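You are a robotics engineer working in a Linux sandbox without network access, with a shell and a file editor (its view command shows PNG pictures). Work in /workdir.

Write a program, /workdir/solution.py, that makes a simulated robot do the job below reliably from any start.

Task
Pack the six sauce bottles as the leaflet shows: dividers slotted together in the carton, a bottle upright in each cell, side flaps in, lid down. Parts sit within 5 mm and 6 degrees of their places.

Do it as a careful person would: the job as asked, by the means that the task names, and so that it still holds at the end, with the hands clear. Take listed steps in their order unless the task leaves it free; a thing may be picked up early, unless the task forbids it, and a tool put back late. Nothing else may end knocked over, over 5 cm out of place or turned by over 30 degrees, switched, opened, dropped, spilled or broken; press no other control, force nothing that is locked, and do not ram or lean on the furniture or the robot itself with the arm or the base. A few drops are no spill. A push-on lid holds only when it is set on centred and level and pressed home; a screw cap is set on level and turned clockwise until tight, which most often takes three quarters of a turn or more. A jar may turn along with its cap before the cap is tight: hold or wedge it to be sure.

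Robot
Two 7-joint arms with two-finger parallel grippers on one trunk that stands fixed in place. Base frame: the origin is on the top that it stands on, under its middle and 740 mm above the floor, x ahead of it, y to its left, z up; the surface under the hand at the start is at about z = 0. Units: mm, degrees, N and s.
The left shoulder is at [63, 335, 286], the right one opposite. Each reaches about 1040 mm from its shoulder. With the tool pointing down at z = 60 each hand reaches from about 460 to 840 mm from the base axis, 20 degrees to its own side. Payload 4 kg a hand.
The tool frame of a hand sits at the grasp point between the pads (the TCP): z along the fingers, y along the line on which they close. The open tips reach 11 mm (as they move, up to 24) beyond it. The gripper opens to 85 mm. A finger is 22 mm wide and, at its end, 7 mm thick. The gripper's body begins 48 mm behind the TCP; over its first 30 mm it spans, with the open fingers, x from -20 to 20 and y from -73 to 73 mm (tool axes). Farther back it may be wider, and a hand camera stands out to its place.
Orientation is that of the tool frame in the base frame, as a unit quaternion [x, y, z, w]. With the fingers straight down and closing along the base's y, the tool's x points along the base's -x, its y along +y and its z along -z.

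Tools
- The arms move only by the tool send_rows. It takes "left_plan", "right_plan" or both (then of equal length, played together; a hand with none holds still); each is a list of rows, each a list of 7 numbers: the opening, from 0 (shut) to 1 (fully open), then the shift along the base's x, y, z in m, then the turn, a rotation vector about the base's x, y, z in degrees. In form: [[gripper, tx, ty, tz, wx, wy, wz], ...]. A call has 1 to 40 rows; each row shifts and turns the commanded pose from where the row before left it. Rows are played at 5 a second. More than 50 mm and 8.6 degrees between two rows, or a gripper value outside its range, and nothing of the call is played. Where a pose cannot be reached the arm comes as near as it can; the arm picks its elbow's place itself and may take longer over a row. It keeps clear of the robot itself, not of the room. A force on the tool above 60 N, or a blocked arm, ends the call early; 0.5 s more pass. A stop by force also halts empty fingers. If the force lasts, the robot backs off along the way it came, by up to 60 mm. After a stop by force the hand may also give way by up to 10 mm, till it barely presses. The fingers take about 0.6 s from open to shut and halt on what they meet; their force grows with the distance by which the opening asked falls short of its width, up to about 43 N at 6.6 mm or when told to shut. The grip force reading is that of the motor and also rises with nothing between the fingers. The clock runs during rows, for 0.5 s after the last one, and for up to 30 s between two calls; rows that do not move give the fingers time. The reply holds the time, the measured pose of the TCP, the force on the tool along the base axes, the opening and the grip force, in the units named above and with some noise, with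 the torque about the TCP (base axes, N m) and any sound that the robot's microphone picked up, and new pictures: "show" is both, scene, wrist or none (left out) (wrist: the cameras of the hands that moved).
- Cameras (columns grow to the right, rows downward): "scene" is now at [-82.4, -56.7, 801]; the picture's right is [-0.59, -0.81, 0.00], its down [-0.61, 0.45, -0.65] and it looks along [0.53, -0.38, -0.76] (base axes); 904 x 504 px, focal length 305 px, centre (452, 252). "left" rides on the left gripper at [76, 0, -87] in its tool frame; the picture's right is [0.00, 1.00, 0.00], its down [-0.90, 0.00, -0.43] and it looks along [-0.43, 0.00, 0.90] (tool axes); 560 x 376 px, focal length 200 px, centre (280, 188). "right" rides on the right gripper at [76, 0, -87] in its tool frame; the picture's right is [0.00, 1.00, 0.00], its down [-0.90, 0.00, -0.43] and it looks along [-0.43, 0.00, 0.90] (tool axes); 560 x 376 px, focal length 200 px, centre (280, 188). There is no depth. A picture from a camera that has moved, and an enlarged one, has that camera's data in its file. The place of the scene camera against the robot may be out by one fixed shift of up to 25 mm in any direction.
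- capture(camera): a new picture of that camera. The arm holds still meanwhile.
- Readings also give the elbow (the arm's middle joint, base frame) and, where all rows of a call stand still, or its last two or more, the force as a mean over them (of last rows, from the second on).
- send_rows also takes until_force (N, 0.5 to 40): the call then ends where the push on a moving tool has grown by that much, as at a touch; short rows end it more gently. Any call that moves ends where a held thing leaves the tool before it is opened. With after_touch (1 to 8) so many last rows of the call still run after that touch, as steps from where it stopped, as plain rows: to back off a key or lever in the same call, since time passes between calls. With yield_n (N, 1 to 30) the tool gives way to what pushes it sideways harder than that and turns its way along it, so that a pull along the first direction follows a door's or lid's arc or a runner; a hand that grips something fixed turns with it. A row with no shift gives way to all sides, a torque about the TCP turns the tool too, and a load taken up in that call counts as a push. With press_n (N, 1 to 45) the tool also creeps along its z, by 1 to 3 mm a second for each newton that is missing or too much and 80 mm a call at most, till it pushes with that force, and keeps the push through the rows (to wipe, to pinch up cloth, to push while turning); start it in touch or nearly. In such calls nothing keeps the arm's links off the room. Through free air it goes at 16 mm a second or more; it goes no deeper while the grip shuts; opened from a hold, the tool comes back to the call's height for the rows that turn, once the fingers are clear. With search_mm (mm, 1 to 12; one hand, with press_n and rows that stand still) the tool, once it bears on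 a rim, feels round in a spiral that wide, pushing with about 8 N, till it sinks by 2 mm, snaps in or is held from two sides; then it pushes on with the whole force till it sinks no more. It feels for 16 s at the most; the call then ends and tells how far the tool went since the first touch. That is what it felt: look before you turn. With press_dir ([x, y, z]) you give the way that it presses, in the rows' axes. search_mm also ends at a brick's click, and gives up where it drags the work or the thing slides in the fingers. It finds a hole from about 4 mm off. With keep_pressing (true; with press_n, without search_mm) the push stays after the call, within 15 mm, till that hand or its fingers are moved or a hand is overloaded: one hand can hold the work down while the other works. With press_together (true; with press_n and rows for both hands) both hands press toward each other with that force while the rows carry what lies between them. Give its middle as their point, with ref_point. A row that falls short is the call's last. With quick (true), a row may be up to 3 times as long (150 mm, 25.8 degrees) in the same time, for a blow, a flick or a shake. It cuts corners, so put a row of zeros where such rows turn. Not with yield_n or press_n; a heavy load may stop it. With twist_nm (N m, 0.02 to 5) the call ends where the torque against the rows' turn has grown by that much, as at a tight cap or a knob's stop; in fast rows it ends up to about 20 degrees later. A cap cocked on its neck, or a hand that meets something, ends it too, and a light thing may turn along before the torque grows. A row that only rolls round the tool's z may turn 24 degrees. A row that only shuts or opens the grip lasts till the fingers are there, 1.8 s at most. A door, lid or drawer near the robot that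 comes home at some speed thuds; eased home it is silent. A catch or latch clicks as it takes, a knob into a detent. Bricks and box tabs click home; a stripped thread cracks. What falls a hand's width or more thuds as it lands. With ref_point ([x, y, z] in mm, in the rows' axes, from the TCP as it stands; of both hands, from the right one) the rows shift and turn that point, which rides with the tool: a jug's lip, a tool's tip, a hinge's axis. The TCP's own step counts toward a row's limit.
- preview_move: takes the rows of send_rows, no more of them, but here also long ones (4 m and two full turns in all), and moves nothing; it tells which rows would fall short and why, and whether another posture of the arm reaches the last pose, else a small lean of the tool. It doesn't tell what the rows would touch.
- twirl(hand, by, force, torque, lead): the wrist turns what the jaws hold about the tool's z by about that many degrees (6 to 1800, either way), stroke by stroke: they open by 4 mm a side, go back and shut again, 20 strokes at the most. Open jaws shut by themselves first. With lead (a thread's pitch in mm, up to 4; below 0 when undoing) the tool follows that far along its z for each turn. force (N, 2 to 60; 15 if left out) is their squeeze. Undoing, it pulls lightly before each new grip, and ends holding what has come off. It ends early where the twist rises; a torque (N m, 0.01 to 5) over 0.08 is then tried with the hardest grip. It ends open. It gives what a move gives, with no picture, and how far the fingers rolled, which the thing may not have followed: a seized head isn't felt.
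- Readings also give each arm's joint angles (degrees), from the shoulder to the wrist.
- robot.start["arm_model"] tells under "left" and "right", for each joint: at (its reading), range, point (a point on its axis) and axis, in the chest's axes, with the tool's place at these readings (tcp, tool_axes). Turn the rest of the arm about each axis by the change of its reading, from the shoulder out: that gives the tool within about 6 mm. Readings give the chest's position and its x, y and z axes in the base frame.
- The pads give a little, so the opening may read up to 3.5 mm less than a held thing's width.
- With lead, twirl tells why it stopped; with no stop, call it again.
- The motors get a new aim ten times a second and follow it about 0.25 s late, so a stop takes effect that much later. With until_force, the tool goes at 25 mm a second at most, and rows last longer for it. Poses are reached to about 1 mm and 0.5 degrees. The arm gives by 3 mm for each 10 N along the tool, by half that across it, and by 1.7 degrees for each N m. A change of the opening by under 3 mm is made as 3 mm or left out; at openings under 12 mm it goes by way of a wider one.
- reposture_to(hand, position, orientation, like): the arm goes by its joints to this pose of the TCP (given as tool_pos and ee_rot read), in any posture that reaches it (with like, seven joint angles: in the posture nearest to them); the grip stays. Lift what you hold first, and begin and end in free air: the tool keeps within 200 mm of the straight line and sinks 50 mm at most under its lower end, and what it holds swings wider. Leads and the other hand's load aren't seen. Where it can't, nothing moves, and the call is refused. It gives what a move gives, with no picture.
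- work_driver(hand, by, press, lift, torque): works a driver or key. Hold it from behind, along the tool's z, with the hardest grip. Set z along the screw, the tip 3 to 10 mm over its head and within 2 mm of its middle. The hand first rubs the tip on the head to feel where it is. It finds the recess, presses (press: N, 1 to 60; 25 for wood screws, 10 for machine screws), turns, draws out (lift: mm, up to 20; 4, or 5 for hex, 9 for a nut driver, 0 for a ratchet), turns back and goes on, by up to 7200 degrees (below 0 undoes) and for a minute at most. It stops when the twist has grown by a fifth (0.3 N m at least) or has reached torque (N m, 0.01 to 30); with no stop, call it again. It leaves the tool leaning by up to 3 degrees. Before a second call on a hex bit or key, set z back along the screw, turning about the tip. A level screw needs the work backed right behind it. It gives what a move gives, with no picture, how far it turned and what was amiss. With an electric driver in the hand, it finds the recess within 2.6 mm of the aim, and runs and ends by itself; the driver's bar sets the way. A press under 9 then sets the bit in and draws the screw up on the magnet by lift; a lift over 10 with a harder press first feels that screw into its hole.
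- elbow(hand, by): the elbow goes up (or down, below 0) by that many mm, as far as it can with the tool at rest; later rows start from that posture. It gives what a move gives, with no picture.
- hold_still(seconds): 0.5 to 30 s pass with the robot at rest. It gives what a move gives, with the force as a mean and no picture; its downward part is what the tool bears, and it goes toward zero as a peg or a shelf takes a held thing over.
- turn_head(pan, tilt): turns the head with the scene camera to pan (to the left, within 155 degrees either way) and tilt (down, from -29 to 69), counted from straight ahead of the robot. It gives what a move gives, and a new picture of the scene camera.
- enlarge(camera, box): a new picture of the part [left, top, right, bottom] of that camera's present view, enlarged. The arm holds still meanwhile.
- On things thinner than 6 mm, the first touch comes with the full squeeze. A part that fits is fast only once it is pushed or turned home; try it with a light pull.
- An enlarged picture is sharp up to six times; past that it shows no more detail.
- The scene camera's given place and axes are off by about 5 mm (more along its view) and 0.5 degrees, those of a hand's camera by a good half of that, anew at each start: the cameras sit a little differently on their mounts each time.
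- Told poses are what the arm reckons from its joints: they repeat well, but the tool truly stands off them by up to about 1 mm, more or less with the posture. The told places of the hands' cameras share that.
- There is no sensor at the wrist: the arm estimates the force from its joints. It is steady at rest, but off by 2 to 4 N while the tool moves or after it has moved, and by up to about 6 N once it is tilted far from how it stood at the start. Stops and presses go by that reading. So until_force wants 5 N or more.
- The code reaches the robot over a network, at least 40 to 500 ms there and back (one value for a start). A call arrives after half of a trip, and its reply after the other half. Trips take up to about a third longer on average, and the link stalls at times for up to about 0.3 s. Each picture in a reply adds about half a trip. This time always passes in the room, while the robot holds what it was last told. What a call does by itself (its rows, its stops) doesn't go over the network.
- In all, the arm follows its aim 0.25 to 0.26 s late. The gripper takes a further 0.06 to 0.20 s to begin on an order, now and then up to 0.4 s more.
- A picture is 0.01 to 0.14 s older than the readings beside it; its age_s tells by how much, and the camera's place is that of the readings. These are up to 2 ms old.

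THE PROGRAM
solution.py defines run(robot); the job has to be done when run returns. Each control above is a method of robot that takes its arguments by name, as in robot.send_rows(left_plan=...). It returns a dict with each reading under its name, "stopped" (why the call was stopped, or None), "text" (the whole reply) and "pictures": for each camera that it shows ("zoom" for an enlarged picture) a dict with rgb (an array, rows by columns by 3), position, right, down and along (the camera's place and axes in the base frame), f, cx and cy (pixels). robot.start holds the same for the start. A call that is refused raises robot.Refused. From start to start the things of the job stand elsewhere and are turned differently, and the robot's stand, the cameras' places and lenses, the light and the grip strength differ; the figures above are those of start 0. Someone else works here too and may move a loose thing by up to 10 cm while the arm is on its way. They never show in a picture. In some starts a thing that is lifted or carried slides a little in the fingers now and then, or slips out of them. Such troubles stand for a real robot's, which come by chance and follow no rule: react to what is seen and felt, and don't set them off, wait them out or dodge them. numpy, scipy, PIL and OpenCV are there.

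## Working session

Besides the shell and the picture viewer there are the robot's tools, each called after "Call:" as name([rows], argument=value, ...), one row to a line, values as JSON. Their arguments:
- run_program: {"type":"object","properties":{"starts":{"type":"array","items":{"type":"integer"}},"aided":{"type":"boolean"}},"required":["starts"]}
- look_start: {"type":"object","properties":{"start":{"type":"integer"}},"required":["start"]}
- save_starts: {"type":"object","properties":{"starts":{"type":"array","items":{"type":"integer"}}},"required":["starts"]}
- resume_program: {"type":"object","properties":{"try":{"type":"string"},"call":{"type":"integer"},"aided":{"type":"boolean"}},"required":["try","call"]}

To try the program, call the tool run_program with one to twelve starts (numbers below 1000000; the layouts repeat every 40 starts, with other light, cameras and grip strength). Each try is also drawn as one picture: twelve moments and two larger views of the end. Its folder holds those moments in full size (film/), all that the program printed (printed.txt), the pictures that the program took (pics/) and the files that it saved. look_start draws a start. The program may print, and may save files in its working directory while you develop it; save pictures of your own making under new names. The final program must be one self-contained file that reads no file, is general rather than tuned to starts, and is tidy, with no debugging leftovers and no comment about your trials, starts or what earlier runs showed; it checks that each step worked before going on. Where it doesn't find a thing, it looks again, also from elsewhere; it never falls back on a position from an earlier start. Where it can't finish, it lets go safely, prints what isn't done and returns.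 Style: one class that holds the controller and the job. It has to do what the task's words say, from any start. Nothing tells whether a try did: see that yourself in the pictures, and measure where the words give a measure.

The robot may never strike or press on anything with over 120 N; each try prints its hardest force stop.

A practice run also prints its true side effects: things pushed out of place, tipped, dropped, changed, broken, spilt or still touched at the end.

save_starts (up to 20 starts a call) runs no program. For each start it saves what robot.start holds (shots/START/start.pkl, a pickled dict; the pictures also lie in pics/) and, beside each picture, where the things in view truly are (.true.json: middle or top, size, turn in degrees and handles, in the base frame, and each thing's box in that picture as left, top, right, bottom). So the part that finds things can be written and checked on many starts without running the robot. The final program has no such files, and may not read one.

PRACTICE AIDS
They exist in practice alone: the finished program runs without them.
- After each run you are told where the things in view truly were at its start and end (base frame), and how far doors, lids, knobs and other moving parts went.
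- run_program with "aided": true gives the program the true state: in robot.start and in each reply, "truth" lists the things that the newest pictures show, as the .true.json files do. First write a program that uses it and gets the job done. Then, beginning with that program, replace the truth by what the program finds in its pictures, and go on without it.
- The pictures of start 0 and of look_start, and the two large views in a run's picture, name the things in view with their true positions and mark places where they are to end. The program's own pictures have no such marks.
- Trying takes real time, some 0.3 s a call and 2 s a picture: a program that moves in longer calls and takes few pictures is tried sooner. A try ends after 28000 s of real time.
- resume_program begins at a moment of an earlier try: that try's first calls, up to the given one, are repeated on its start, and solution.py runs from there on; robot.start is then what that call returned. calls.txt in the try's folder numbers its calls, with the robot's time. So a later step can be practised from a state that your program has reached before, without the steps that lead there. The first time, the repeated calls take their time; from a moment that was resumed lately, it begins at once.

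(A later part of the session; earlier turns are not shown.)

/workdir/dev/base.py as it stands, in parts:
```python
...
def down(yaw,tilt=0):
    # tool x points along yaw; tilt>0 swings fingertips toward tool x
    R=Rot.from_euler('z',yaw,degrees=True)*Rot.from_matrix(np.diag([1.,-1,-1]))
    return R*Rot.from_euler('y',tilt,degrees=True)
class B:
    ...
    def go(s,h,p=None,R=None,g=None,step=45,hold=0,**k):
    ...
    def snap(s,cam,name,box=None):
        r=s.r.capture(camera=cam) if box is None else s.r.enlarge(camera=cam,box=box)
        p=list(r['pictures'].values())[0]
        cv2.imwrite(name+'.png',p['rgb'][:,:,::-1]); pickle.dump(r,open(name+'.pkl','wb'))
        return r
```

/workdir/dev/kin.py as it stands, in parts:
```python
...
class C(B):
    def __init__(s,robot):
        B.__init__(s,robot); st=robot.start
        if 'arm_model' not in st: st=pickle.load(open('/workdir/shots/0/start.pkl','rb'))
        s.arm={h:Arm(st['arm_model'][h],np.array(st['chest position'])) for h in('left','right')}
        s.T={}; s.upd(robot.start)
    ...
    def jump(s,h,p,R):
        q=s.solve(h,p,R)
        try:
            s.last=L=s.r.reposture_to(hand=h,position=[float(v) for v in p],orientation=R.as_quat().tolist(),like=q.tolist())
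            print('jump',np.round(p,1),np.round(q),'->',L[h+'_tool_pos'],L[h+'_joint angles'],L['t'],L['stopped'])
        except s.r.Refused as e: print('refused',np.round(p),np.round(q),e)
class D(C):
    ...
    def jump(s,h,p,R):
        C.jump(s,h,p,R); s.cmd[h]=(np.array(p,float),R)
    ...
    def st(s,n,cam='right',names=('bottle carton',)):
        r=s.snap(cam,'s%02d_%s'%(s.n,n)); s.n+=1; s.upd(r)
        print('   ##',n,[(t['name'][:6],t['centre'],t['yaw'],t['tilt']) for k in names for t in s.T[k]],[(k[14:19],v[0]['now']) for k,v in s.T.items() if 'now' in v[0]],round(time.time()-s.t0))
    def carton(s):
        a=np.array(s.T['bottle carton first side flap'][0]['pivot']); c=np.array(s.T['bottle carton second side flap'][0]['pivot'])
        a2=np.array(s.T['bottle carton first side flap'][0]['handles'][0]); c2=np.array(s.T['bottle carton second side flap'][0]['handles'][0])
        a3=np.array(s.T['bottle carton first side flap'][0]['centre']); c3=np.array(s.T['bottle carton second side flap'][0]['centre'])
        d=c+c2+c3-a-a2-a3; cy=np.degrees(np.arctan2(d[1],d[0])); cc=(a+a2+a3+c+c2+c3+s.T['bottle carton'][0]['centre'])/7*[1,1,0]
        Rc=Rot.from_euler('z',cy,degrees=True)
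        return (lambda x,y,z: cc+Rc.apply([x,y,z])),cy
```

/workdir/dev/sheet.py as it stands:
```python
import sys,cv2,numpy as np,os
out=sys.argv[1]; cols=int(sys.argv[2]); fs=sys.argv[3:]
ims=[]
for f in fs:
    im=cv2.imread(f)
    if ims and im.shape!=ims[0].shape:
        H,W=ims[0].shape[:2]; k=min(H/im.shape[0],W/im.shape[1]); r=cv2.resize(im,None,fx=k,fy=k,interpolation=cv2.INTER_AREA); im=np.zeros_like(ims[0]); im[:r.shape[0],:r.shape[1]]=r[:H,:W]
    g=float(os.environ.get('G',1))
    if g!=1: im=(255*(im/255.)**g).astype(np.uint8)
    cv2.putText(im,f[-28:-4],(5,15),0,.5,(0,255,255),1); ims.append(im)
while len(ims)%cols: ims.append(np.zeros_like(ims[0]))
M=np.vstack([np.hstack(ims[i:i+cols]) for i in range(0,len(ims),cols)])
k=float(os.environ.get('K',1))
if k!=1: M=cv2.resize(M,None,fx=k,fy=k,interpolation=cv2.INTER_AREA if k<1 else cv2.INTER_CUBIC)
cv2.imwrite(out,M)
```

```bash
cd /workdir; cat runs/008*/printed.txt | sed 's/\.0\b//g' | cut -c1-260 | head -72
```

```text
go l [400. 250. 350.] err [-0.5  0.6 -0.3] [-0.1  0.  -0. ] F [-0.6, -1.2, 0.2] w 85.2 0.1 t 2.3  
jump [ 481. -743.  300.] [-45.  41.   0.  48.  -0.  91.  70.] -> [481.1, -743, 300.2] [-45.1, 41, -1.2, 47.9, 0.6, 91.2, 69] 11.9 None
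go r [ 481. -743.  150.] err [ 0.2 -0.4  0.8] [-0.  -0.4  0.1] F [-0.5, -1.9, -0.1] w 25.6 0.1 t 13.3  
   ## pre [('bottle', [311, -386, 57], -107, 0), ('long d', [481, -743, 50], -155, 0), ('short ', [462, -702, 50], -155, 0), ('short ', [443, -662, 50], -155, 0)] [('secon', 118), ('first', 118), ('lid', 112)] 12
go r [ 481. -743.   94.] err [ 0.2 -0.2  0.2] [ 0.1 -0.3  0.1] F [-0.8, -0.4, 0.2] w 25.6 0.1 t 14.8  
go r [ 481. -743.   94.] err [-0.3  0.1 -0.2] [-0.1 -0.2  0.1] F [-0.5, 0.2, 0.6] w 2.9 19.6 t 16.3  
   ## grip [('bottle', [311, -386, 57], -107, 0), ('long d', [481, -743, 50], -155, 0), ('short ', [462, -702, 50], -155, 0), ('short ', [443, -662, 50], -155, 0)] [('secon', 118), ('first', 118), ('lid', 112)] 16
go r [ 481. -743.  130.] err [ 0.  -0.2  0.3] [ 0.1 -0.3  0.1] F [0.5, -1, -2.2] w 2.9 20.3 t 18.1  
go r [ 481. -743.  340.] err [0.  0.2 0.1] [ 0.1 -0.3  0.1] F [-0.7, -1.4, -1] w 2.9 20 t 19.7  
   ## up [('bottle', [311, -386, 57], -107, 0), ('long d', [482, -743, 296], -155, 0), ('short ', [462, -702, 50], -155, 0), ('short ', [443, -662, 50], -155, 0)] [('secon', 118), ('first', 118), ('lid', 112)] 22
go r [ 311.3 -385.9  340. ] err [-0.9  0.4  0.5] [-0.2  0.   0.1] F [-0.4, -0.5, 0.5] w 2.9 20.2 t 23.7  
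go r [ 311.3 -385.9  215. ] err [-1.2 -0.1 -0.5] [ 0.1 -0.1  0.1] F [-0.2, -0.4, 0.2] w 2.9 20 t 24.9  
   ## over [('bottle', [311, -386, 57], -107, 0), ('long d', [310, -387, 171], 73, 0), ('short ', [462, -702, 50], -155, 0), ('short ', [443, -662, 50], -155, 0)] [('secon', 118), ('first', 118), ('lid', 112)] 30
go r [ 311.3 -385.9  185. ] err [-0.3 -0.2 -0.4] [0.1 0.1 0.1] F [1, -0.5, -0.1] w 2.9 19.8 t 26.9  
   ## in [('bottle', [311, -386, 57], -107, 0), ('long d', [311, -387, 141], 73, 0), ('short ', [462, -702, 50], -155, 0), ('short ', [443, -662, 50], -155, 0)] [('secon', 118), ('first', 118), ('lid', 112)] 34
go r [ 311.3 -385.9   87. ] err [-0.8  0.1  1.9] [0.1 0.1 0.1] F [-0.7, 0.1, 0.2] w 2.9 19.9 t 32 stopped in row 20 (right hand): the force on the tool changed by as much as was asked; the commanded pose now lies on the row's line, as far along as the tool got
   ## down [('bottle', [311, -387, 57], -107, 0), ('long d', [310, -387, 45], 73, 0), ('short ', [462, -702, 50], -155, 0), ('short ', [443, -662, 50], -155, 0)] [('secon', 118), ('first', 118), ('lid', 112)] 41
go r [ 310.5 -385.8   88.9] err [ 0.1 -0.1 -0.1] [0. 0. 0.] F [-0.7, 0, 0] w 16.8 0.2 t 33.3  
go r [ 310.5 -385.8  188.9] err [0.8 0.1 0.1] [-0.  -0.2 -0. ] F [0.2, -0.5, -0.1] w 16.8 0 t 34.7  
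   ## rel [('bottle', [311, -387, 57], -107, 0), ('long d', [310, -387, 45], 73, 0), ('short ', [462, -702, 50], -155, 0), ('short ', [443, -662, 50], -155, 0)] [('secon', 118), ('first', 118), ('lid', 112)] 44
go r [ 311.3 -385.9  300. ] err [ 0.  -0.4 -0.3] [-0.  -0.2 -0. ] F [0, 0, -0.9] w 16.8 0.1 t 35.9  
go r [ 462. -702.  300.] err [ 0.6 -0.5 -0.4] [ 0.2 -0.2 -0. ] F [-1.5, 1.2, 0.9] w 16.8 0.1 t 40  
go r [ 462. -702.  150.] err [ 1.1 -0.4 -0.3] [ 0.2 -0.2 -0. ] F [-0.1, -0.4, -0.4] w 25.9 0.2 t 41.4  
   ## pre [('bottle', [311, -387, 57], -107, 0), ('long d', [310, -387, 45], 73, 0), ('short ', [462, -702, 50], -155, 0), ('short ', [443, -662, 50], -155, 0)] [('secon', 118), ('first', 118), ('lid', 112)] 50
go r [ 462. -702.   94.] err [ 0.8 -0.4 -0.3] [ 0.2 -0.2 -0. ] F [-1.4, -0.7, 0.9] w 25.9 0 t 42.9  
go r [ 462. -702.   94.] err [ 1.  -0.5 -0.2] [ 0.2 -0.3 -0. ] F [-1.6, -0.8, 1] w 2.9 20.3 t 44.5  
   ## grip [('bottle', [311, -387, 57], -107, 0), ('long d', [310, -387, 45], 73, 0), ('short ', [462, -703, 50], -155, 0), ('short ', [443, -662, 50], -155, 0)] [('secon', 118), ('first', 118), ('lid', 112)] 53
go r [ 462. -702.  130.] err [ 0.8 -0.2  0.2] [ 0.2 -0.3 -0. ] F [0.2, 0.1, -0.9] w 2.9 19.9 t 46.2  
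go r [ 462. -702.  340.] err [ 1.  -0.1  0.1] [ 0.2 -0.3 -0. ] F [-0.1, 0, -0.7] w 2.9 20 t 47.9  
   ## up [('bottle', [311, -387, 57], -107, 0), ('long d', [310, -387, 45], 73, 0), ('short ', [462, -703, 297], -155, 0), ('short ', [443, -662, 50], -155, 0)] [('secon', 118), ('first', 118), ('lid', 112)] 59
go r [ 319.1 -359.1  340. ] err [1.  0.1 0.1] [0.2 0.3 0.1] F [-0.2, 1, -2] w 2.9 19.8 t 50.5  
go r [ 319.1 -359.1  340. ] err [ 1.3 -0.2 -0.1] [ 0.   0.2 -0. ] F [0, -1.2, -1.3] w 2.9 19.8 t 52.8  
go r [ 319.1 -359.1  215. ] err [ 0.6  0.3 -0.9] [-0.1  0.2 -0. ] F [0.1, 0.8, 0] w 2.9 19.9 t 54  
   ## over [('bottle', [311, -387, 57], -107, 0), ('long d', [310, -387, 45], 73, 0), ('short ', [320, -359, 171], -25, 0), ('short ', [443, -662, 50], -155, 0)] [('secon', 118), ('first', 118), ('lid', 112)] 68
go r [ 319.1 -359.1  185. ] err [ 0.8  0.3 -0.3] [ 0.   0.2 -0. ] F [-0.8, 0.6, -0.4] w 2.9 19.9 t 56  
go r [ 319.1 -359.1  185. ] err [ 0.8  0.  -0.2] [ 0.   0.2 -0.2] F [-0.5, -0.9, 0.4] w 2.9 20.2 t 56.9  
   ## in [('bottle', [311, -387, 57], -107, 0), ('long d', [311, -387, 45], 73, 0), ('short ', [321, -360, 141], -17, 0), ('short ', [443, -662, 50], -155, 0)] [('secon', 118), ('first', 118), ('lid', 112)] 72
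go r [ 319.1 -359.1   87. ] err [ 1.6  0.2 23.9] [ 0.   0.2 -0.3] F [-0.1, -0.8, 0.9] w 2.9 19.8 t 61.1 stopped in row 17 (right hand): the force on the tool changed by as much as was asked; the commanded pose now lies on the row's line, as far along as the to
   ## down [('bottle', [312, -387, 57], -108, 0), ('long d', [312, -387, 45], 72, 0), ('short ', [321, -359, 67], -17, 0), ('short ', [443, -662, 50], -155, 0)] [('secon', 118), ('first', 118), ('lid', 112)] 77
go r [ 320.7 -358.9  110.9] err [0.1 0.  0.3] [0.  0.  0.1] F [0, -0.7, 1.2] w 16.8 0.2 t 62.6  
go r [ 320.7 -358.9  210.9] err [ 0.1 -0.4  0.2] [-0.  -0.1  0.1] F [-0.5, 0.2, -0.8] w 16.8 0 t 63.9  
   ## rel [('bottle', [312, -386, 57], -108, 0), ('long d', [311, -387, 45], 72, 0), ('short ', [320, -359, 45], -17, 0), ('short ', [443, -662, 50], -155, 0)] [('secon', 118), ('first', 118), ('lid', 112)] 80
go r [ 319.1 -359.1  300. ] err [-1.1 -0.2 -0.2] [ 0.1 -0.1  0.1] F [0.6, -0.1, -1.3] w 16.8 0 t 65  
go r [ 443. -662.  300.] err [-0.6  0.  -0.6] [0.1 0.4 0.3] F [-1.2, 0.3, -1.3] w 16.8 0 t 69.2  
go r [ 443. -662.  150.] err [-0.2  0.3 -0.7] [0.1 0.4 0.3] F [0.3, 0.3, -0.3] w 25.9 0.1 t 70.7  
   ## pre [('bottle', [312, -386, 57], -108, 0), ('long d', [311, -387, 45], 72, 0), ('short ', [320, -359, 45], -17, 0), ('short ', [443, -662, 50], -155, 0)] [('secon', 118), ('first', 118), ('lid', 112)] 86
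go r [ 443. -662.   94.] err [-0.2  0.5 -0.6] [0.1 0.4 0.3] F [-0.2, -0.4, -0.5] w 25.9 0.1 t 72.1  
go r [ 443. -662.   94.] err [-0.1  0.4 -0.3] [0.  0.4 0.3] F [-0.1, -0.6, -0.4] w 2.9 19.5 t 73.7  
   ## grip [('bottle', [312, -386, 57], -108, 0), ('long d', [311, -387, 45], 72, 0), ('short ', [320, -359, 45], -17, 0), ('short ', [443, -662, 50], -155, 0)] [('secon', 118), ('first', 118), ('lid', 112)] 89
go r [ 443. -662.  130.] err [-0.2 -0.3 -0.4] [0.1 0.4 0.3] F [-1.3, 0, -0.1] w 2.9 20 t 75.5  
go r [ 443. -662.  340.] err [-0.2  0.2 -1.1] [0.1 0.4 0.3] F [-0.8, -0.4, -0.3] w 2.9 20.1 t 77.8  
   ## up [('bottle', [312, -386, 57], -108, 0), ('long d', [311, -387, 45], 72, 0), ('short ', [320, -359, 45], -17, 0), ('short ', [443, -662, 295], -155, 0)] [('secon', 118), ('first', 118), ('lid', 112)] 96
go r [ 303.5 -414.1  340. ] err [ 0.6 -0.6 -0.1] [-0.2  0.3  0. ] F [-0.8, 0, -1.2] w 2.9 20 t 81.1  
go r [ 303.5 -414.1  340. ] err [ 0.2 -0.5  0. ] [-0.  -0.1  0.2] F [-0.7, -1.1, -1.4] w 2.9 19.9 t 83.2  
go r [ 303.5 -414.1  215. ] err [-0.5 -0.6 -1. ] [-0.1 -0.1 -0.1] F [-1.9, -0.6, 0.8] w 2.9 19.7 t 84.4  
   ## over [('bottle', [312, -386, 57], -108, 0), ('long d', [311, -387, 45], 72, 0), ('short ', [320, -359, 45], -17, 0), ('short ', [303, -415, 171], -26, 0)] [('secon', 118), ('first', 118), ('lid', 112)] 104
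go r [ 303.5 -414.1  185. ] err [ 0.2 -0.4 -0.5] [-0.1 -0.1 -0.1] F [-0.8, -0.2, -0.2] w 2.9 19.9 t 86.5  
go r [ 303.5 -414.1  185. ] err [-0.5 -0.1 -0.7] [-0.3  0.1  0.3] F [-0.5, -0.9, -0.7] w 2.9 20.3 t 88.6  
   ## in [('bottle', [312, -386, 57], -108, 0), ('long d', [311, -387, 45], 72, 0), ('short ', [320, -359, 45], -17, 0), ('short ', [302, -415, 141], -17, 0)] [('secon', 118), ('first', 118), ('lid', 112)] 110
go r [ 303.5 -414.1   87. ] err [ 0.2 -0.7 23.8] [-0.3  0.1  0.3] F [-0.3, -0.6, 0] w 2.9 19.8 t 92.6 stopped in row 17 (right hand): the force on the tool changed by as much as was asked; the commanded pose now lies on the row's line, as far along as the tool
   ## down [('bottle', [312, -386, 57], -108, 0), ('long d', [312, -387, 45], 72, 1), ('short ', [320, -359, 45], -17, 0), ('short ', [303, -415, 67], -17, 0)] [('secon', 118), ('first', 118), ('lid', 112)] 116
go r [ 303.7 -414.8  110.8] err [-0.8  0.7  0.4] [0. 0. 0.] F [-1.4, -0.5, 0.5] w 16.8 0 t 93.9  
go r [ 303.7 -414.8  210.8] err [-1.   0.4  0.1] [-0.  -0.1 -0.1] F [0.3, -0.3, 0.3] w 16.8 0 t 95.6  
   ## rel [('bottle', [312, -386, 57], -108, 0), ('long d', [312, -386, 45], 72, 0), ('short ', [320, -359, 45], -17, 0), ('short ', [303, -413, 45], -18, 0)] [('secon', 118), ('first', 118), ('lid', 112.1)] 120
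go r [ 303.5 -414.1  300. ] err [-0.8 -0.   0. ] [ 0.1 -0.2 -0.1] F [-0.4, -1.6, -2.2] w 16.8 0 t 97.2  
go r [ 491. -556.  300.] err [-117.6   88.9   -0.4] [-1.000e-01  2.000e-01 -1.058e+02] F [-0.1, 0.2, -0.7] w 50.9 0 t 99.5  [('right hand out of reach, approached as far as the arm can', 'row 9 (row 9: joint 6, 7 at its end (1 is at the shoulder); short by 8 m
go r [ 491. -556.  170.] err [-112.8   85.9  122.6] [-0.1 -0.  -0. ] F [-1.5, -0.4, -0.5] w 50.9 0.2 t 100.3  [('right hand out of reach, approached as far as the arm can', 'row 1 (row 1: joint 6, 7 at its end (1 is at the shoulder); short by 30 mm and 0 degre
   ## bot [] [('secon', 118), ('first', 118), ('lid', 112.1)] 125
go r [ 491. -556.  112.] err [-102.4   79.8  162.6] [ 0.  -0.4 -0.4] F [-1.5, -0.2, 0.4] w 50.9 0 t 101.4  [('right hand out of reach, approached as far as the arm can', 'row 2 (row 2: joint 6, 7 at its end (1 is at the shoulder); short by 8 mm and 0 degrees)'
go r [ 388.6 -476.2  274.6] err [ 0.  -0.1  0. ] [0. 0. 0.] F [-1.5, -0.2, 0.5] w 0 20.2 t 102.9  
go r [ 491. -556.  350.] err [-100.8   79.8  -74.6] [0. 0. 0.] F [-0.7, 0.8, 0.3] w 0 20.4 t 103.7  [('right hand out of reach, approached as far as the arm can', 'row 1 (row 1: joint 6, 7 at its end (1 is at the shoulder); short by 36 mm and 0 degrees)')]
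go r [ 357.2 -339.7  350. ] err [ 0.5 -0.4 -0.4] [-0.1 -0.1 -0.1] F [-0.5, -0.9, -1] w 0 19.6 t 108.3  
```

```bash
cd /workdir; cat runs/008*/printed.txt | sed 's/\.0\b//g' | cut -c1-200 | sed -n 73,125p | grep -v "300. \]"; cd runs/008*; ls *.png | tr '\n' ' '; G=0.7 python3 ../../dev/sheet.py ../../dev/o.png 3 s00* s01*png gz0.png s03*png oz0.png s06*png s08*png gz1.png s10*png  s13*png s20*png 2>/dev/null || G=0.7 python3 ../../dev/sheet.py ../../dev/o.png 3 s00*png s01*png gz0.png s03*png oz0.png s06*png s08*png gz1.png s10*png  s13*png s20*png s24*png
```

```text
go r [ 357.2 -339.7  240. ] err [-0.1 -0.8 -1. ] [-0.1  0.2 -0.1] F [0.2, -0.6, -0.5] w 0 20.5 t 109.6  
   ## bover [('bottle', [312, -386, 57], -108, 0)] [('secon', 118), ('first', 118), ('lid', 112.1)] 133
go r [ 357.2 -339.7  112. ] err [ 0.6 -0.5 -0.1] [-0.   0.3 -0.1] F [-0.6, 1, 0.9] w 0 20.1 t 115.5  
go r [ 357.2 -339.7  112. ] err [ 0.6 -0.5  0. ] [-0.   0.3 -0.1] F [-0.7, 1, 0.9] w 34 0 t 116.7  
go r [ 357.2 -339.7  200. ] err [ 0.4 -0.6  0.3] [-0.1  0.1 -0.1] F [-0.3, -1.1, -0.9] w 34 0 t 118.2  
   ## bin [('bottle', [319, -384, 57], -111, 0), ('sauce ', [491, -556, 52], -103, 0), ('sauce ', [398, -176, 52], -86, 0), ('sauce ', [222, -52, 52], 149, 0), ('sauce ', [305, -217, 52], -156, 0), ('
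go r [ 398. -176.  300.] err [ 0.5 -0.3 -0.1] [-0.1  0.1 -0.3] F [-0.5, 0.2, -0.8] w 50.9 0 t 121.3  
go r [ 398. -176.  170.] err [ 0.  -1.1 -0.2] [ 0.1  0.1 -0.1] F [0.7, -1.2, -0.2] w 50.9 0 t 122.7  
   ## bot [] [('secon', 118), ('first', 118), ('lid', 121.4)] 144
go r [ 398. -176.  112.] err [ 0.3 -0.9 -0.3] [ 0.1  0.1 -0.1] F [-0.3, -0.9, -0.9] w 50.9 0 t 124.1  
go r [ 398. -176.  112.] err [ 0.2 -0.9 -0.1] [ 0.1  0.1 -0.1] F [0, -0.4, -0.3] w 26.4 25 t 125.5  
go r [ 398. -176.  350.] err [ 0.  -0.8  1. ] [ 0.1  0.1 -0.1] F [-0.9, 0.8, -3.2] w 26.4 24.8 t 127.4  
go r [ 325.5 -448.8  350. ] err [-0.2 -1.4  0.7] [-0.   0.3 -0.1] F [0.2, 1.1, -2.9] w 26.4 24.4 t 129.8  
go r [ 325.5 -448.8  240. ] err [-0.3 -1.  -0.4] [-0.1  0.2 -0.1] F [-0.3, 0.5, -2.5] w 26.4 24.7 t 131.2  
   ## bover [('bottle', [319, -384, 57], -111, 0)] [('secon', 118), ('first', 118), ('lid', 121.4)] 154
go r [ 325.5 -448.8  112. ] err [-0.1 -0.8  2.8] [-0.1  0.2 -0.1] F [-0.8, -0.7, -2.9] w 26.4 24.8 t 137.3 stopped in row 26 (right hand): the force on the tool changed by as much as was asked; the co
go r [ 325.4 -449.6  114.8] err [0.1 0.  0.1] [0. 0. 0.] F [-1.2, -1.4, -1.2] w 33.6 0 t 138.8  
go r [ 325.5 -448.8  200. ] err [0.  0.2 0.5] [-0.1 -0.1  0. ] F [0.2, 0.7, -0.1] w 33.6 0.1 t 140.4  
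   ## bin [('bottle', [321, -386, 57], -110, 0), ('sauce ', [491, -556, 52], -103, 0), ('sauce ', [327, -452, 55], -41, 0), ('sauce ', [222, -52, 52], 149, 0), ('sauce ', [305, -217, 52], -156, 0), ('
go r [222. -52. 300.] err [ 1.9 -0.7 -0.6] [ 0.2 -0.   0.2] F [-1.2, -0.4, -0.3] w 50.9 0 t 145.1  
go r [222. -52. 170.] err [ 0.9 -0.1  0.3] [-0.1  0.1  0.3] F [-0.6, 0.2, -0.6] w 50.9 0.1 t 146.3  
   ## bot [] [('secon', 118), ('first', 118), ('lid', 126.7)] 168
go r [222. -52. 112.] err [ 0.8  0.3 -0.1] [ 0.1 -0.1  0.2] F [-1, -0.1, -0.2] w 50.9 0.1 t 148.5  
go r [222. -52. 112.] err [ 0.7  0.3 -0.2] [0.1 0.1 0.2] F [-1.1, 0.4, -0.2] w 26.4 24.4 t 149.9  
go r [222. -52. 350.] err [ 0.6 -0.7  0.5] [ 0.1 -0.1  0.2] F [-1.6, 0.6, -3] w 26.4 24.9 t 151.6  
go r [ 348.6 -396.   350. ] err [ 1.1  0.5 -0.1] [ 0.2 -0.1 -0.1] F [-1.2, 0.3, -1.7] w 26.4 25 t 154.8  
go r [ 348.6 -396.   240. ] err [ 1.3 -0.4  0.1] [ 0.2 -0.1 -0.3] F [-1, 0.4, -4.4] w 26.4 25.2 t 156.7  
   ## bover [('bottle', [321, -386, 57], -110, 0)] [('secon', 118), ('first', 118), ('lid', 126.7)] 179
go r [ 348.6 -396.   112. ] err [ 1.1 -0.   2.9] [ 0.3 -0.1 -0.1] F [-1.4, 0.1, -2.6] w 26.4 24.7 t 162.9 stopped in row 26 (right hand): the force on the tool changed by as much as was asked; the com
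go r [ 349.7 -396.   114.9] err [ 0.5 -0.1  0. ] [-0.1 -0.1  0.4] F [-0.7, -0.4, 0.3] w 33.6 0.6 t 164.3  
go r [ 348.6 -396.   200. ] err [ 0.4  0.4 -0.5] [-0.  -0.   0.4] F [-0.6, -0.2, -1.5] w 33.6 0.1 t 166.7  
   ## bin [('bottle', [327, -386, 57], -112, 0), ('sauce ', [491, -556, 52], -103, 0), ('sauce ', [330, -451, 55], -43, 0), ('sauce ', [354, -397, 55], 157, 0), ('sauce ', [305, -217, 52], -156, 0), (
go r [ 305. -217.  300.] err [-0.5  0.1 -1.3] [-0.3  0.2  0.3] F [-0.8, -0.7, -1.8] w 50.9 0.1 t 169.9  
go r [ 305. -217.  170.] err [-0.2 -0.1 -1.4] [-0.2  0.3  0.4] F [-1, -1.8, -1.1] w 50.9 0.2 t 171  
   ## bot [] [('secon', 118), ('first', 118), ('lid', 127.3)] 195
go r [ 305. -217.  112.] err [ 0.1  0.4 -0.4] [-0.3  0.3  0.1] F [-0.3, -0.7, 0.8] w 50.9 0.1 t 172.5  
go r [ 305. -217.  112.] err [ 0.1  0.  -1.4] [-0.3  0.3  0.1] F [-0.8, -0.1, 0.5] w 26.4 24.4 t 173.9  
go r [ 305. -217.  350.] err [-0.2 -0.2 -0.4] [-0.2  0.2  0.2] F [0.9, 0.5, -3.4] w 26.4 24.9 t 175.7  
go r [ 322.2 -321.   350. ] err [-0.4  0.  -0.7] [-0.4  0.2  0.1] F [0, 0.1, -1.4] w 26.4 24.9 t 177.5  
go r [ 322.2 -321.   240. ] err [-0.   0.6 -1.4] [-0.4  0.3  0.1] F [-0.4, 0.4, -2.4] w 26.4 24.8 t 178.7  
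   ## bover [('bottle', [325, -403, 57], -110, 0)] [('secon', 118), ('first', 128.2), ('lid', 127.3)] 205
go r [ 322.2 -321.   112. ] err [  0.6   0.4 114.4] [-0.3  0.2  0.1] F [-0.6, -0.9, -0.8] w 26.4 25.1 t 180.3 stopped in row 5 (right hand): the force on the tool changed by as much as was asked; the 
go r [ 322.8 -320.6  226.4] err [ 0.  -0.1  0. ] [0. 0. 0.] F [-0.4, -0.9, -0.7] w 33.6 0.1 t 181.2  
go r [ 322.2 -321.   200. ] err [-0.6  0.  -0.3] [ 0.   0.2 -0. ] F [-0.4, 1.1, 0] w 33.6 0 t 182.2  
   ## bin [('bottle', [325, -403, 57], -110, 0), ('sauce ', [491, -556, 52], -103, 0), ('sauce ', [330, -468, 55], -41, 0), ('sauce ', [352, -414, 55], 159, 0), ('sauce ', [297, -398, 105], 116, 99), 
go r [ 200. -198.  300.] err [-0.7 -0.5 -0.4] [-0.1 -0.2  0.4] F [1.1, 0.5, 0.3] w 50.9 0.1 t 185  
go r [ 200. -198.  170.] err [-0.5 -0.8  0.1] [-0.2  0.1  0.3] F [-1.3, -0.7, 0.1] w 50.9 0 t 186.2  
   ## bot [] [('secon', 118), ('first', 132.3), ('lid', 127.3)] 214
go r [ 200. -198.  112.] err [-1.3 -0.1 -0.2] [-0.1 -0.1  0.3] F [0, 0.6, 0.4] w 50.9 0.1 t 187.6  
film.png gz0.png gz1.png gz2.png oz0.png oz1.png oz2.png s00_pre.png s01_grip.png s02_up.png s03_over.png s04_in.png s05_down.png s06_rel.png s07_pre.png s08_grip.png s09_up.png s10_over.png s11_in.png s12_down.png s13_rel.png s14_pre.png s15_grip.png s16_up.png s17_over.png s18_in.png s19_down.png s20_rel.png s21_bot.png s22_bover.png s23_bin.png s24_bot.png s25_bover.png s26_bin.png s27_bot.png s28_bover.png s29_bin.png s30_bot.png s31_bover.png s32_bin.png s33_bot.png s34_bover.png s35_bin.png s36_bot.png s37_bover.png s38_bin.png 
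```

View /workdir/dev/o.png

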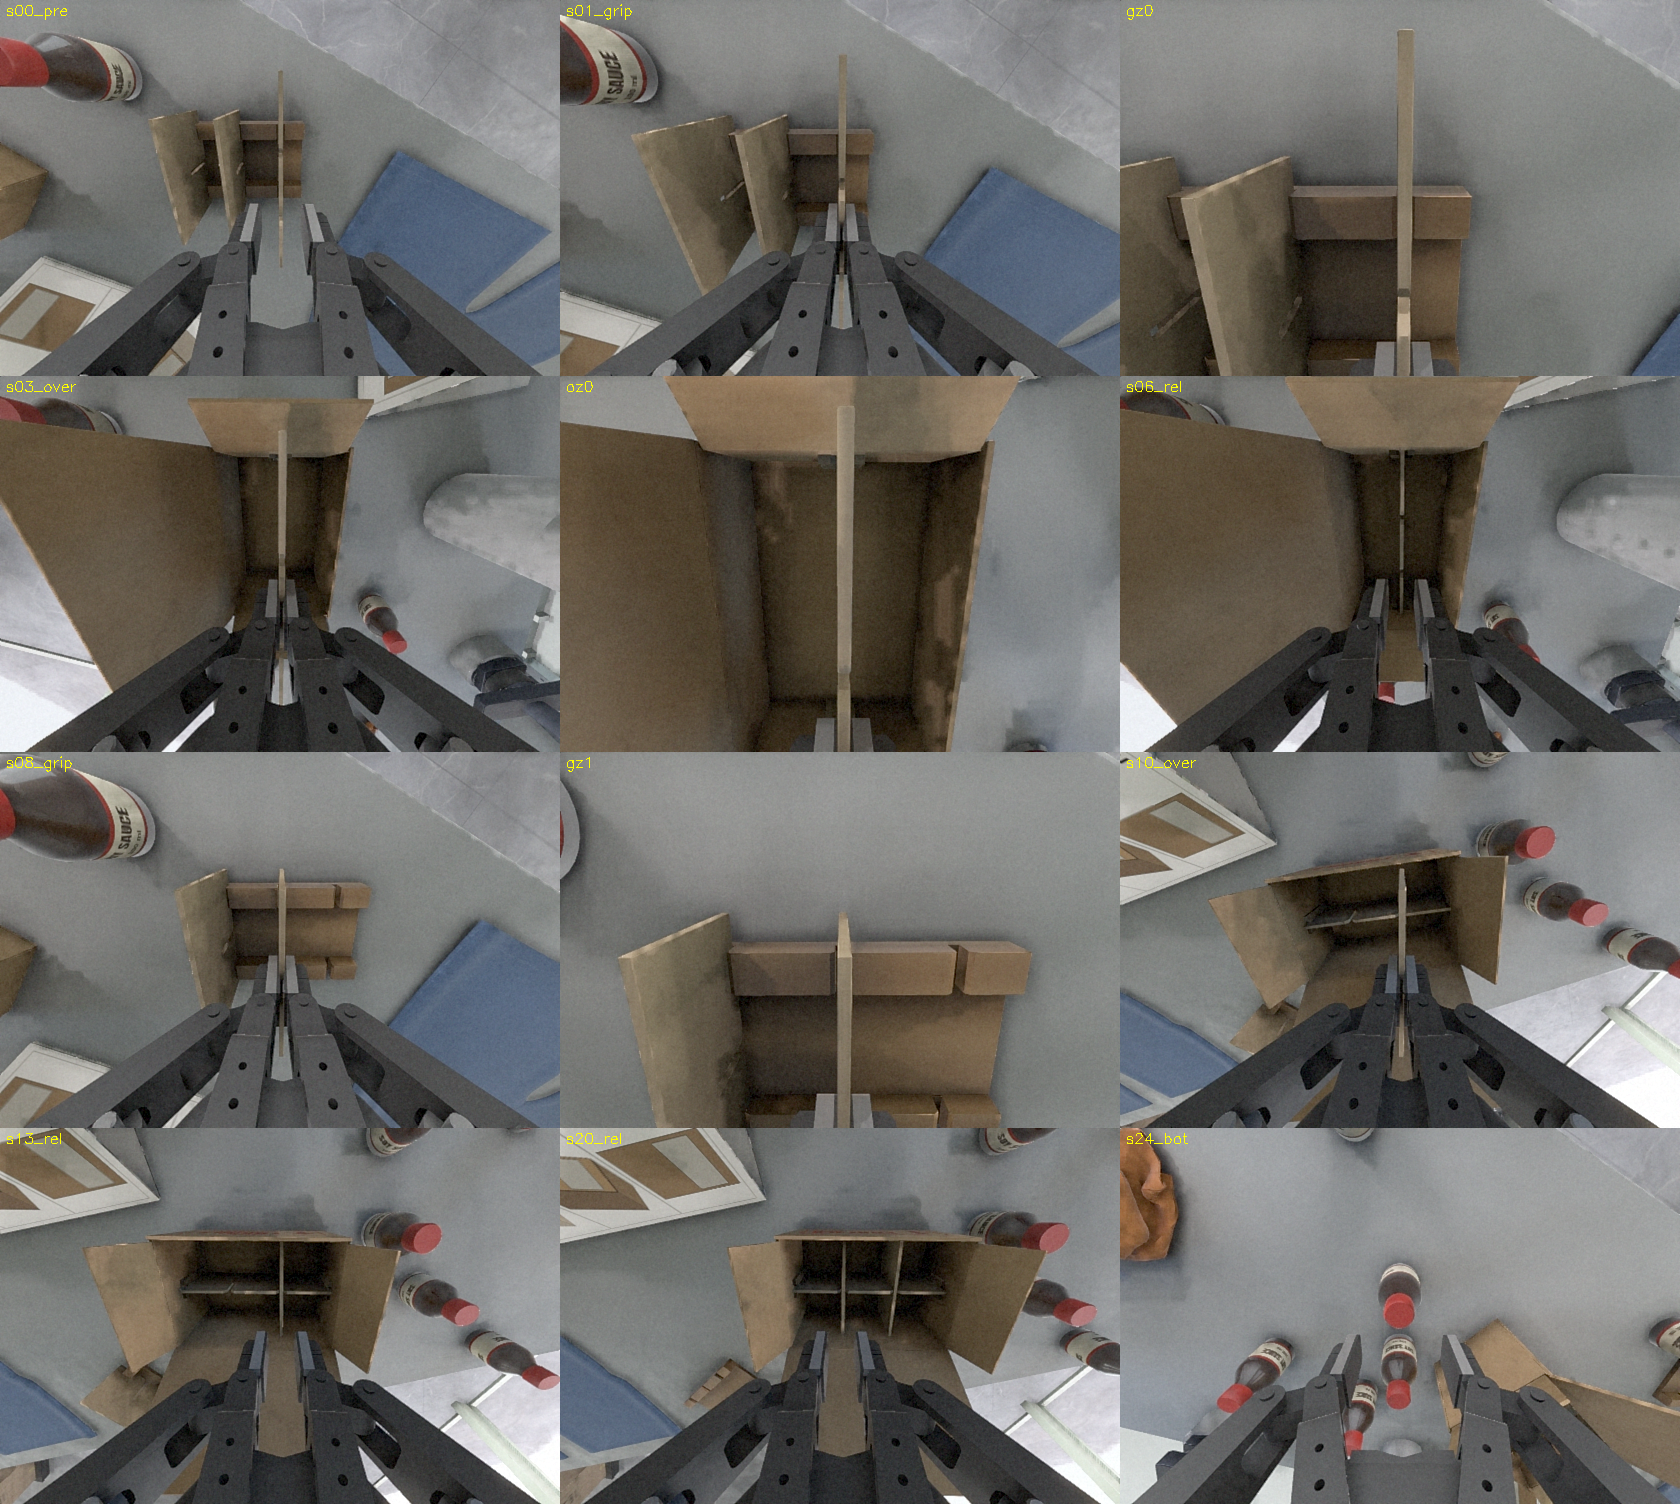

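```bash
cd /workdir; grep -n " 9[5-9]\.. s" runs/008*/calls.txt; python3 - <<'E'
import pickle
d=pickle.load(open('/workdir/shots/0/start.pkl','rb'))
s=open('/workdir/dev/kin.py').read()
s=s.replace("st=pickle.load(open('/workdir/shots/0/start.pkl','rb'))","st="+repr({k:d[k] for k in('arm_model','chest position')}))
open('/workdir/dev/kin.py','w').write(s)
E
cat dev/base.py dev/kin.py - > solution.py <<'E'
def run(robot):
    b=D(robot); h='right'
    print(robot.start.keys())
    Z=lambda z:np.array([0,0,z])
    b.jump(h,[400,-100,330],down(90))
    b.jump('left',[400,230,400],down(90,-70))
    box=[205,110,355,280]
    b.go(h,g=0.33,hold=2); b.snap('left','hand0',box)
    b.go(h,g=0,hold=2); b.snap('left','hand1',box)
    b.go(h,R=down(0)); b.snap('left','hand2',box);b.snap('left','hand3')
    b.jump('left',[400,330,400],down(0))
    b.st('a','scene');b.st('a')
    bots=[np.array([x,y,0.]) for x,y in [(491,-556),(398,-176),(222,-52),(530,-67),(200,-198),(305,-217)]]
    cells=[(-58,29,-45),(58,29,-135),(0,29,-90),(-58,-29,0),(58,-29,-180),(0,-29,-90)]
    for i,(c,(x,y,a)) in enumerate(zip(bots,cells)):
        az=np.degrees(np.arctan2(c[1]+330,c[0]-60)); t=-15 if i in(0,1,4) else 0
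        if i==5: az=-17+90
        b.jump(h,c+Z(320),down(az,t)); b.go(h,c+Z(170),g=0.5); b.st('bot',names=())
        b.go(h,c+Z(112),step=15); b.go(h,g=0,hold=1); b.go(h,c+Z(360)); b.st('up')
        W,cy=b.carton()
        if i in(2,5): a=90+(60 if i==2 else 0)
        if i==2: a=-60
        R=down(cy+a,t)
        b.go(h,W(x,y,360),down(-13,t)); b.go(h,R=R); b.go(h,W(x,y,240)); b.st('bover'); W,cy=b.carton(); b.go(h,W(x,y,235))
        b.go(h,W(x,y,112),step=5,until_force=8); b.go(h,g=0.4); b.go(h,W(x,y,200),step=20); b.st('bin',names=('bottle carton','sauce bottle'))
        b.go(h,W(x,y,330))
E
```

```text
69:69 95.6 s send_rows
70:70 95.6 s capture
71:71 97.2 s send_rows
72:72 99.5 s send_rows
```

Call:
resume_program(try="runs/008_start35", call=71, aided=true)

```text
start 35: the program ran to its end; ended at 308 s after 114 calls; force stops 0; side effects: none; picture: runs/009_start35/film.png
truly, at the start (base frame, mm): bottle carton middle [311.0, -386.0, 57.0], turned -107.0 degrees; long divider middle [481.0, -743.0, 50.0], turned -155.0 degrees; short divider middle [462.0, -702.0, 50.0], turned -155.0 degrees; short divider middle [443.0, -662.0, 50.0], turned -155.0 degrees; sauce bottle middle [491.0, -556.0, 52.0], turned -103.0 degrees; sauce bottle middle [398.0, -176.0, 52.0], turned -86.0 degrees; sauce bottle middle [222.0, -52.0, 52.0], turned 149.0 degrees; sauce bottle middle [305.0, -217.0, 52.0], turned -156.0 degrees; sauce bottle middle [200.0, -198.0, 52.0], turned -19.0 degrees; sauce bottle middle [530.0, -67.0, 52.0], turned -37.0 degrees; leaflet middle [63.0, -675.0, 133.0], turned 83.0 degrees; bottle carton second side flap middle [282.0, -479.0, 132.0], turned to 118.0 degrees (shut 0.0, open 170.0); bottle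 carton first side flap middle [340.0, -293.0, 132.0], turned to 118.0 degrees (shut 0.0, open 170.0); bottle carton lid middle [388.0, -409.0, 169.0], turned to 112.0 degrees (shut 0.0, open 170.0); divider rest middle [462.0, -702.0, 12.0], turned 115.0 degrees; orange t-shirt middle [340.0, 186.0, 28.0], its own corners (two of the hem, then the upper outer ends) [[403.0, 168.0, 2.0], [374.0, 255.0, 2.0], [344.0, 282.0, 1.0], [384.0, 104.0, 1.0]], the middle of its top edge [240.0, 207.0, 2.0], 20% lying open
truly, at the end (base frame, mm): bottle carton middle [310.0, -386.0, 57.0], turned -108.0 degrees; long divider middle [310.0, -385.0, 45.0], turned 72.0 degrees; short divider middle [319.0, -358.0, 45.0], turned -17.0 degrees; short divider middle [301.0, -413.0, 45.0], turned -18.0 degrees; sauce bottle middle [357.0, -340.0, 55.0], turned 132.0 degrees; sauce bottle middle [319.0, -450.0, 55.0], turned 7.0 degrees; sauce bottle middle [339.0, -396.0, 55.0], turned -79.0 degrees; sauce bottle middle [284.0, -378.0, 55.0], turned 113.0 degrees; sauce bottle middle [265.0, -432.0, 55.0], turned 10.0 degrees; sauce bottle middle [302.0, -322.0, 55.0], turned -174.0 degrees; bottle carton lid middle [387.0, -410.0, 169.0], turned to 112.1 degrees (shut 0.0, open 170.0); bottle carton second side flap middle [281.0, -479.0, 132.0], turned to 118.0 degrees (shut 0.0, open 170.0); bottle carton first side flap middle [340.0, -293.0, 132.0], turned to 118.0 degrees (shut 0.0, open 170.0); orange t-shirt middle [340.0, 186.0, 28.0], its own corners (two of the hem, then the upper outer ends) [[403.0, 168.0, 2.0], [374.0, 255.0, 2.0], [344.0, 282.0, 1.0], [384.0, 104.0, 1.0]], the middle of its top edge [240.0, 207.0, 2.0], 20% lying open; folded orange t-shirt middle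 [365.0, 565.0, 31.0], turned 91.0 degrees; leaflet middle [63.0, -675.0, 133.0], turned 83.0 degrees
truly, parts that move: bottle carton second side flap turns from 0 (shut) to 170 (open) degrees: 118 at the start, 118 to 118 on the way, 118 at the end; bottle carton first side flap turns from 0 (shut) to 170 (open) degrees: 118 at the start, 118 to 118 on the way, 118 at the end; bottle carton lid turns from 0 (shut) to 170 (open) degrees: 112 at the start, 112 to 112.1 on the way, 112.1 at the end
 -340.0, 55.0], 132.0, 0), ('sauce ', [319.0, -450.0, 55.0], 7.0, 0), ('sauce ', [339.0, -396.0, 55.0], -79.0, 0), ('sauce ', [305.0, -217.0, 52.0], -156.0, 0), ('sauce ', [265.0, -432.0, 55.0], 10.0, 0), ('sauce ', [302.0, -322.0, 55.0], -174.0, 0)] [('lid', 112.1), ('secon', 118.0), ('first', 118.0)] 189
go r [ 268.4 -433.2  330. ] err [0.5 0.3 0.2] [ 0.2 -0.2  0.2] F [0.1, -1.0, -0.8] w 34.4 0.0 t 283.8  
jump [ 305. -217.  320.] [ 24.  -5.   0. 109.   0.  76.  49.] -> [304.8, -216.3, 320.3] [25.9, -4.7, 0.9, 108.6, 0.4, 76.3, 48.0] 285.9 None
go r [ 305. -217.  170.] err [-0.3  0.2 -0.2] [-0.1  0.1  0.2] F [-0.9, -1.5, 1.2] w 42.4 0.1 t 287.3  
   ## bot [] [('lid', 112.1), ('secon', 118.0), ('first', 118.0)] 193
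go r [ 305. -217.  112.] err [ 0.3 -0.2 -0.2] [0.  0.  0.2] F [0.6, 0.4, -0.7] w 42.4 0.0 t 288.8  
go r [ 305. -217.  112.] err [-0.1 -0.5 -0.5] [-0.  -0.2  0.2] F [0.8, -0.2, -0.8] w 26.4 24.7 t 290.1  
go r [ 305. -217.  360.] err [-0.6  0.5  0. ] [-0.1  0.1  0.2] F [-0.7, -0.8, -2.6] w 26.4 24.5 t 291.9  
   ## up [('bottle', [310.0, -386.0, 57.0], -108.0, 0)] [('lid', 112.1), ('secon', 118.0), ('first', 118.0)] 199
go r [ 282.8 -377.2  360. ] err [-0.1 -0.6 -0.9] [-0.5  0.1 -0.1] F [-0.4, 0.1, -3.2] w 26.4 24.9 t 294.8  
go r [ 282.8 -377.2  360. ] err [-0.1 -0.1  0. ] [0.  0.  0.3] F [-1.8, -0.3, -3.8] w 26.4 24.9 t 295.6  
go r [ 282.8 -377.2  240. ] err [ 0.1 -0.4 -0.3] [-0.  -0.1  0.2] F [1.0, -0.3, -2.0] w 26.4 25.5 t 296.7  
   ## bover [('bottle', [310.0, -386.0, 57.0], -108.0, 0)] [('lid', 112.1), ('secon', 118.0), ('first', 118.0)] 206
go r [ 282.8 -377.2  235. ] err [-0.1 -0.2  0. ] [0.  0.  0.3] F [-1.2, 0.0, -3.0] w 26.4 24.6 t 297.6  
go r [ 282.8 -377.2  112. ] err [ 0.7 -0.8  2.5] [-0.  -0.1  0.3] F [-0.5, 0.8, 3.8] w 26.4 24.6 t 303.2  
go r [ 282.8 -377.2  112. ] err [ 0.7 -0.9  2.8] [0.  0.  0.3] F [-0.1, 0.7, -0.8] w 33.6 0.1 t 304.6  
go r [ 282.8 -377.2  200. ] err [ 0.2 -0.7  0.3] [-0.  -0.1  0.3] F [-0.5, -1.0, 0.5] w 33.6 0.0 t 306.2  
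   ## bin [('bottle', [310.0, -386.0, 57.0], -108.0, 0), ('sauce ', [357.0, -340.0, 55.0], 132.0, 0), ('sauce ', [319.0, -450.0, 55.0], 7.0, 0), ('sauce ', [339.0, -396.0, 55.0], -79.0, 0), ('sauce ', [284.0, -378.0, 55.0], 113.0, 0), ('sauce ', [265.0, -432.0, 55.0], 10.0, 0), ('sauce ', [302.0, -322.0, 55.0], -174.0, 0)] [('lid', 112.1), ('secon', 118.0), ('first', 118.0)] 217
go r [ 282.8 -377.2  330. ] err [-0.2 -0.1  1. ] [ 0.1 -0.2  0.2] F [1.0, 0.3, -1.8] w 33.6 0.0 t 307.5
```

```bash
cd /workdir/runs/009*; tail -1 calls.txt; head -12 printed.txt | cut -c1-700; cat pics/*zoom.json; G=0.6 python3 ../../dev/sheet.py ../../dev/o.png 3 hand[012].png s02*png s03*png s04*png s05*png s08*png s12*png s22*png s24*png s25*png
```

```text
185 307.5 s send_rows
dict_keys(['stopped', 'text', 't', 'left_tool_pos', 'left_ee_rot', 'left_wrist_force', 'left_moment', 'left_width', 'left_gripper_force', 'left_joint angles', 'left_elbow', 'right_tool_pos', 'right_ee_rot', 'right_wrist_force', 'right_moment', 'right_width', 'right_gripper_force', 'right_joint angles', 'right_elbow', "right joints allow a turn about the tool's z of", 'chest position', 'chest axes', 'head pan, tilt', 'truth', 'pictures', 'arm_model'])
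jump [ 400 -100  330] [34. 14.  0. 86. -0. 80. 56.] -> [399.6, -100.0, 330.4] [32.2, 13.8, -2.5, 86.2, 0.7, 79.9, 55.5] 104.4 None
jump [400 230 400] [-29.  18.   0. 107. -56. 101. -47.] -> [399.6, 230.3, 399.8] [-30.1, 18.1, -0.6, 106.9, -56.2, 100.2, -46.5] 115.3 None
go r [ 400. -100.  330.] err [-0.3 -0.3  0.2] [-0.  -0.2  0.1] F [0.5, -1.8, -0.5] w 28.1 0.0 t 116.7  
go r [ 400. -100.  330.] err [-0.3 -0.2  0.2] [-0.  -0.2  0.1] F [0.4, -1.7, -0.4] w 0.0 20.3 t 118.3  
go r [ 400. -100.  330.] err [-0.2  0.1 -0.4] [0.1 0.2 0.1] F [-0.9, -0.3, -0.1] w 0.0 20.5 t 121.4  
jump [400 330 400] [-0.  3.  0. 86. -0. 91.  0.] -> [400.7, 329.8, 400.2] [-5.3, 3.8, -5.5, 85.5, 0.3, 90.8, -0.4] 125.3 None
   ## a [('bottle', [312.0, -386.0, 57.0], -108.0, 0)] [('lid', 112.1), ('secon', 118.0), ('first', 118.0)] 22
   ## a [('bottle', [312.0, -386.0, 57.0], -108.0, 0)] [('lid', 112.1), ('secon', 118.0), ('first', 118.0)] 23
jump [ 491. -556.  320.] [-28.  37.   0.  54.   0. 104.   0.] -> [490.4, -556.3, 320.0] [-27.2, 36.6, 1.5, 54.1, -0.8, 104.1, 0.7] 129.4 None
go r [ 491. -556.  170.] err [-0.3  0.5 -0.1] [0.  0.1 0. ] F [-1.0, -0.6, 0.8] w 42.4 0.1 t 130.8  
   ## bot [] [('lid', 112.1), ('secon', 118.0), ('first', 118.0)] 27
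{"position": [398.7, 337.8, 358.9], "right": [1.0, 0.0044, 0.0043], "down": [-0.0048, 0.0938, 0.9956], "along": [0.004, -0.9956, 0.0938], "f": 442.3, "cx": 280.0, "cy": 172.5, "age_s": 0.037}{"position": [398.7, 337.8, 358.9], "right": [1.0, 0.0044, 0.0043], "down": [-0.0048, 0.0938, 0.9956], "along": [0.0039, -0.9956, 0.0938], "f": 442.3, "cx": 280.0, "cy": 172.5, "age_s": 0.029}{"position": [398.7, 337.8, 358.9], "right": [1.0, 0.0044, 0.0043], "down": [-0.0048, 0.0938, 0.9956], "along": [0.0039, -0.9956, 0.0938], "f": 442.3, "cx": 280.0, "cy": 172.5, "age_s": 0.046}
```

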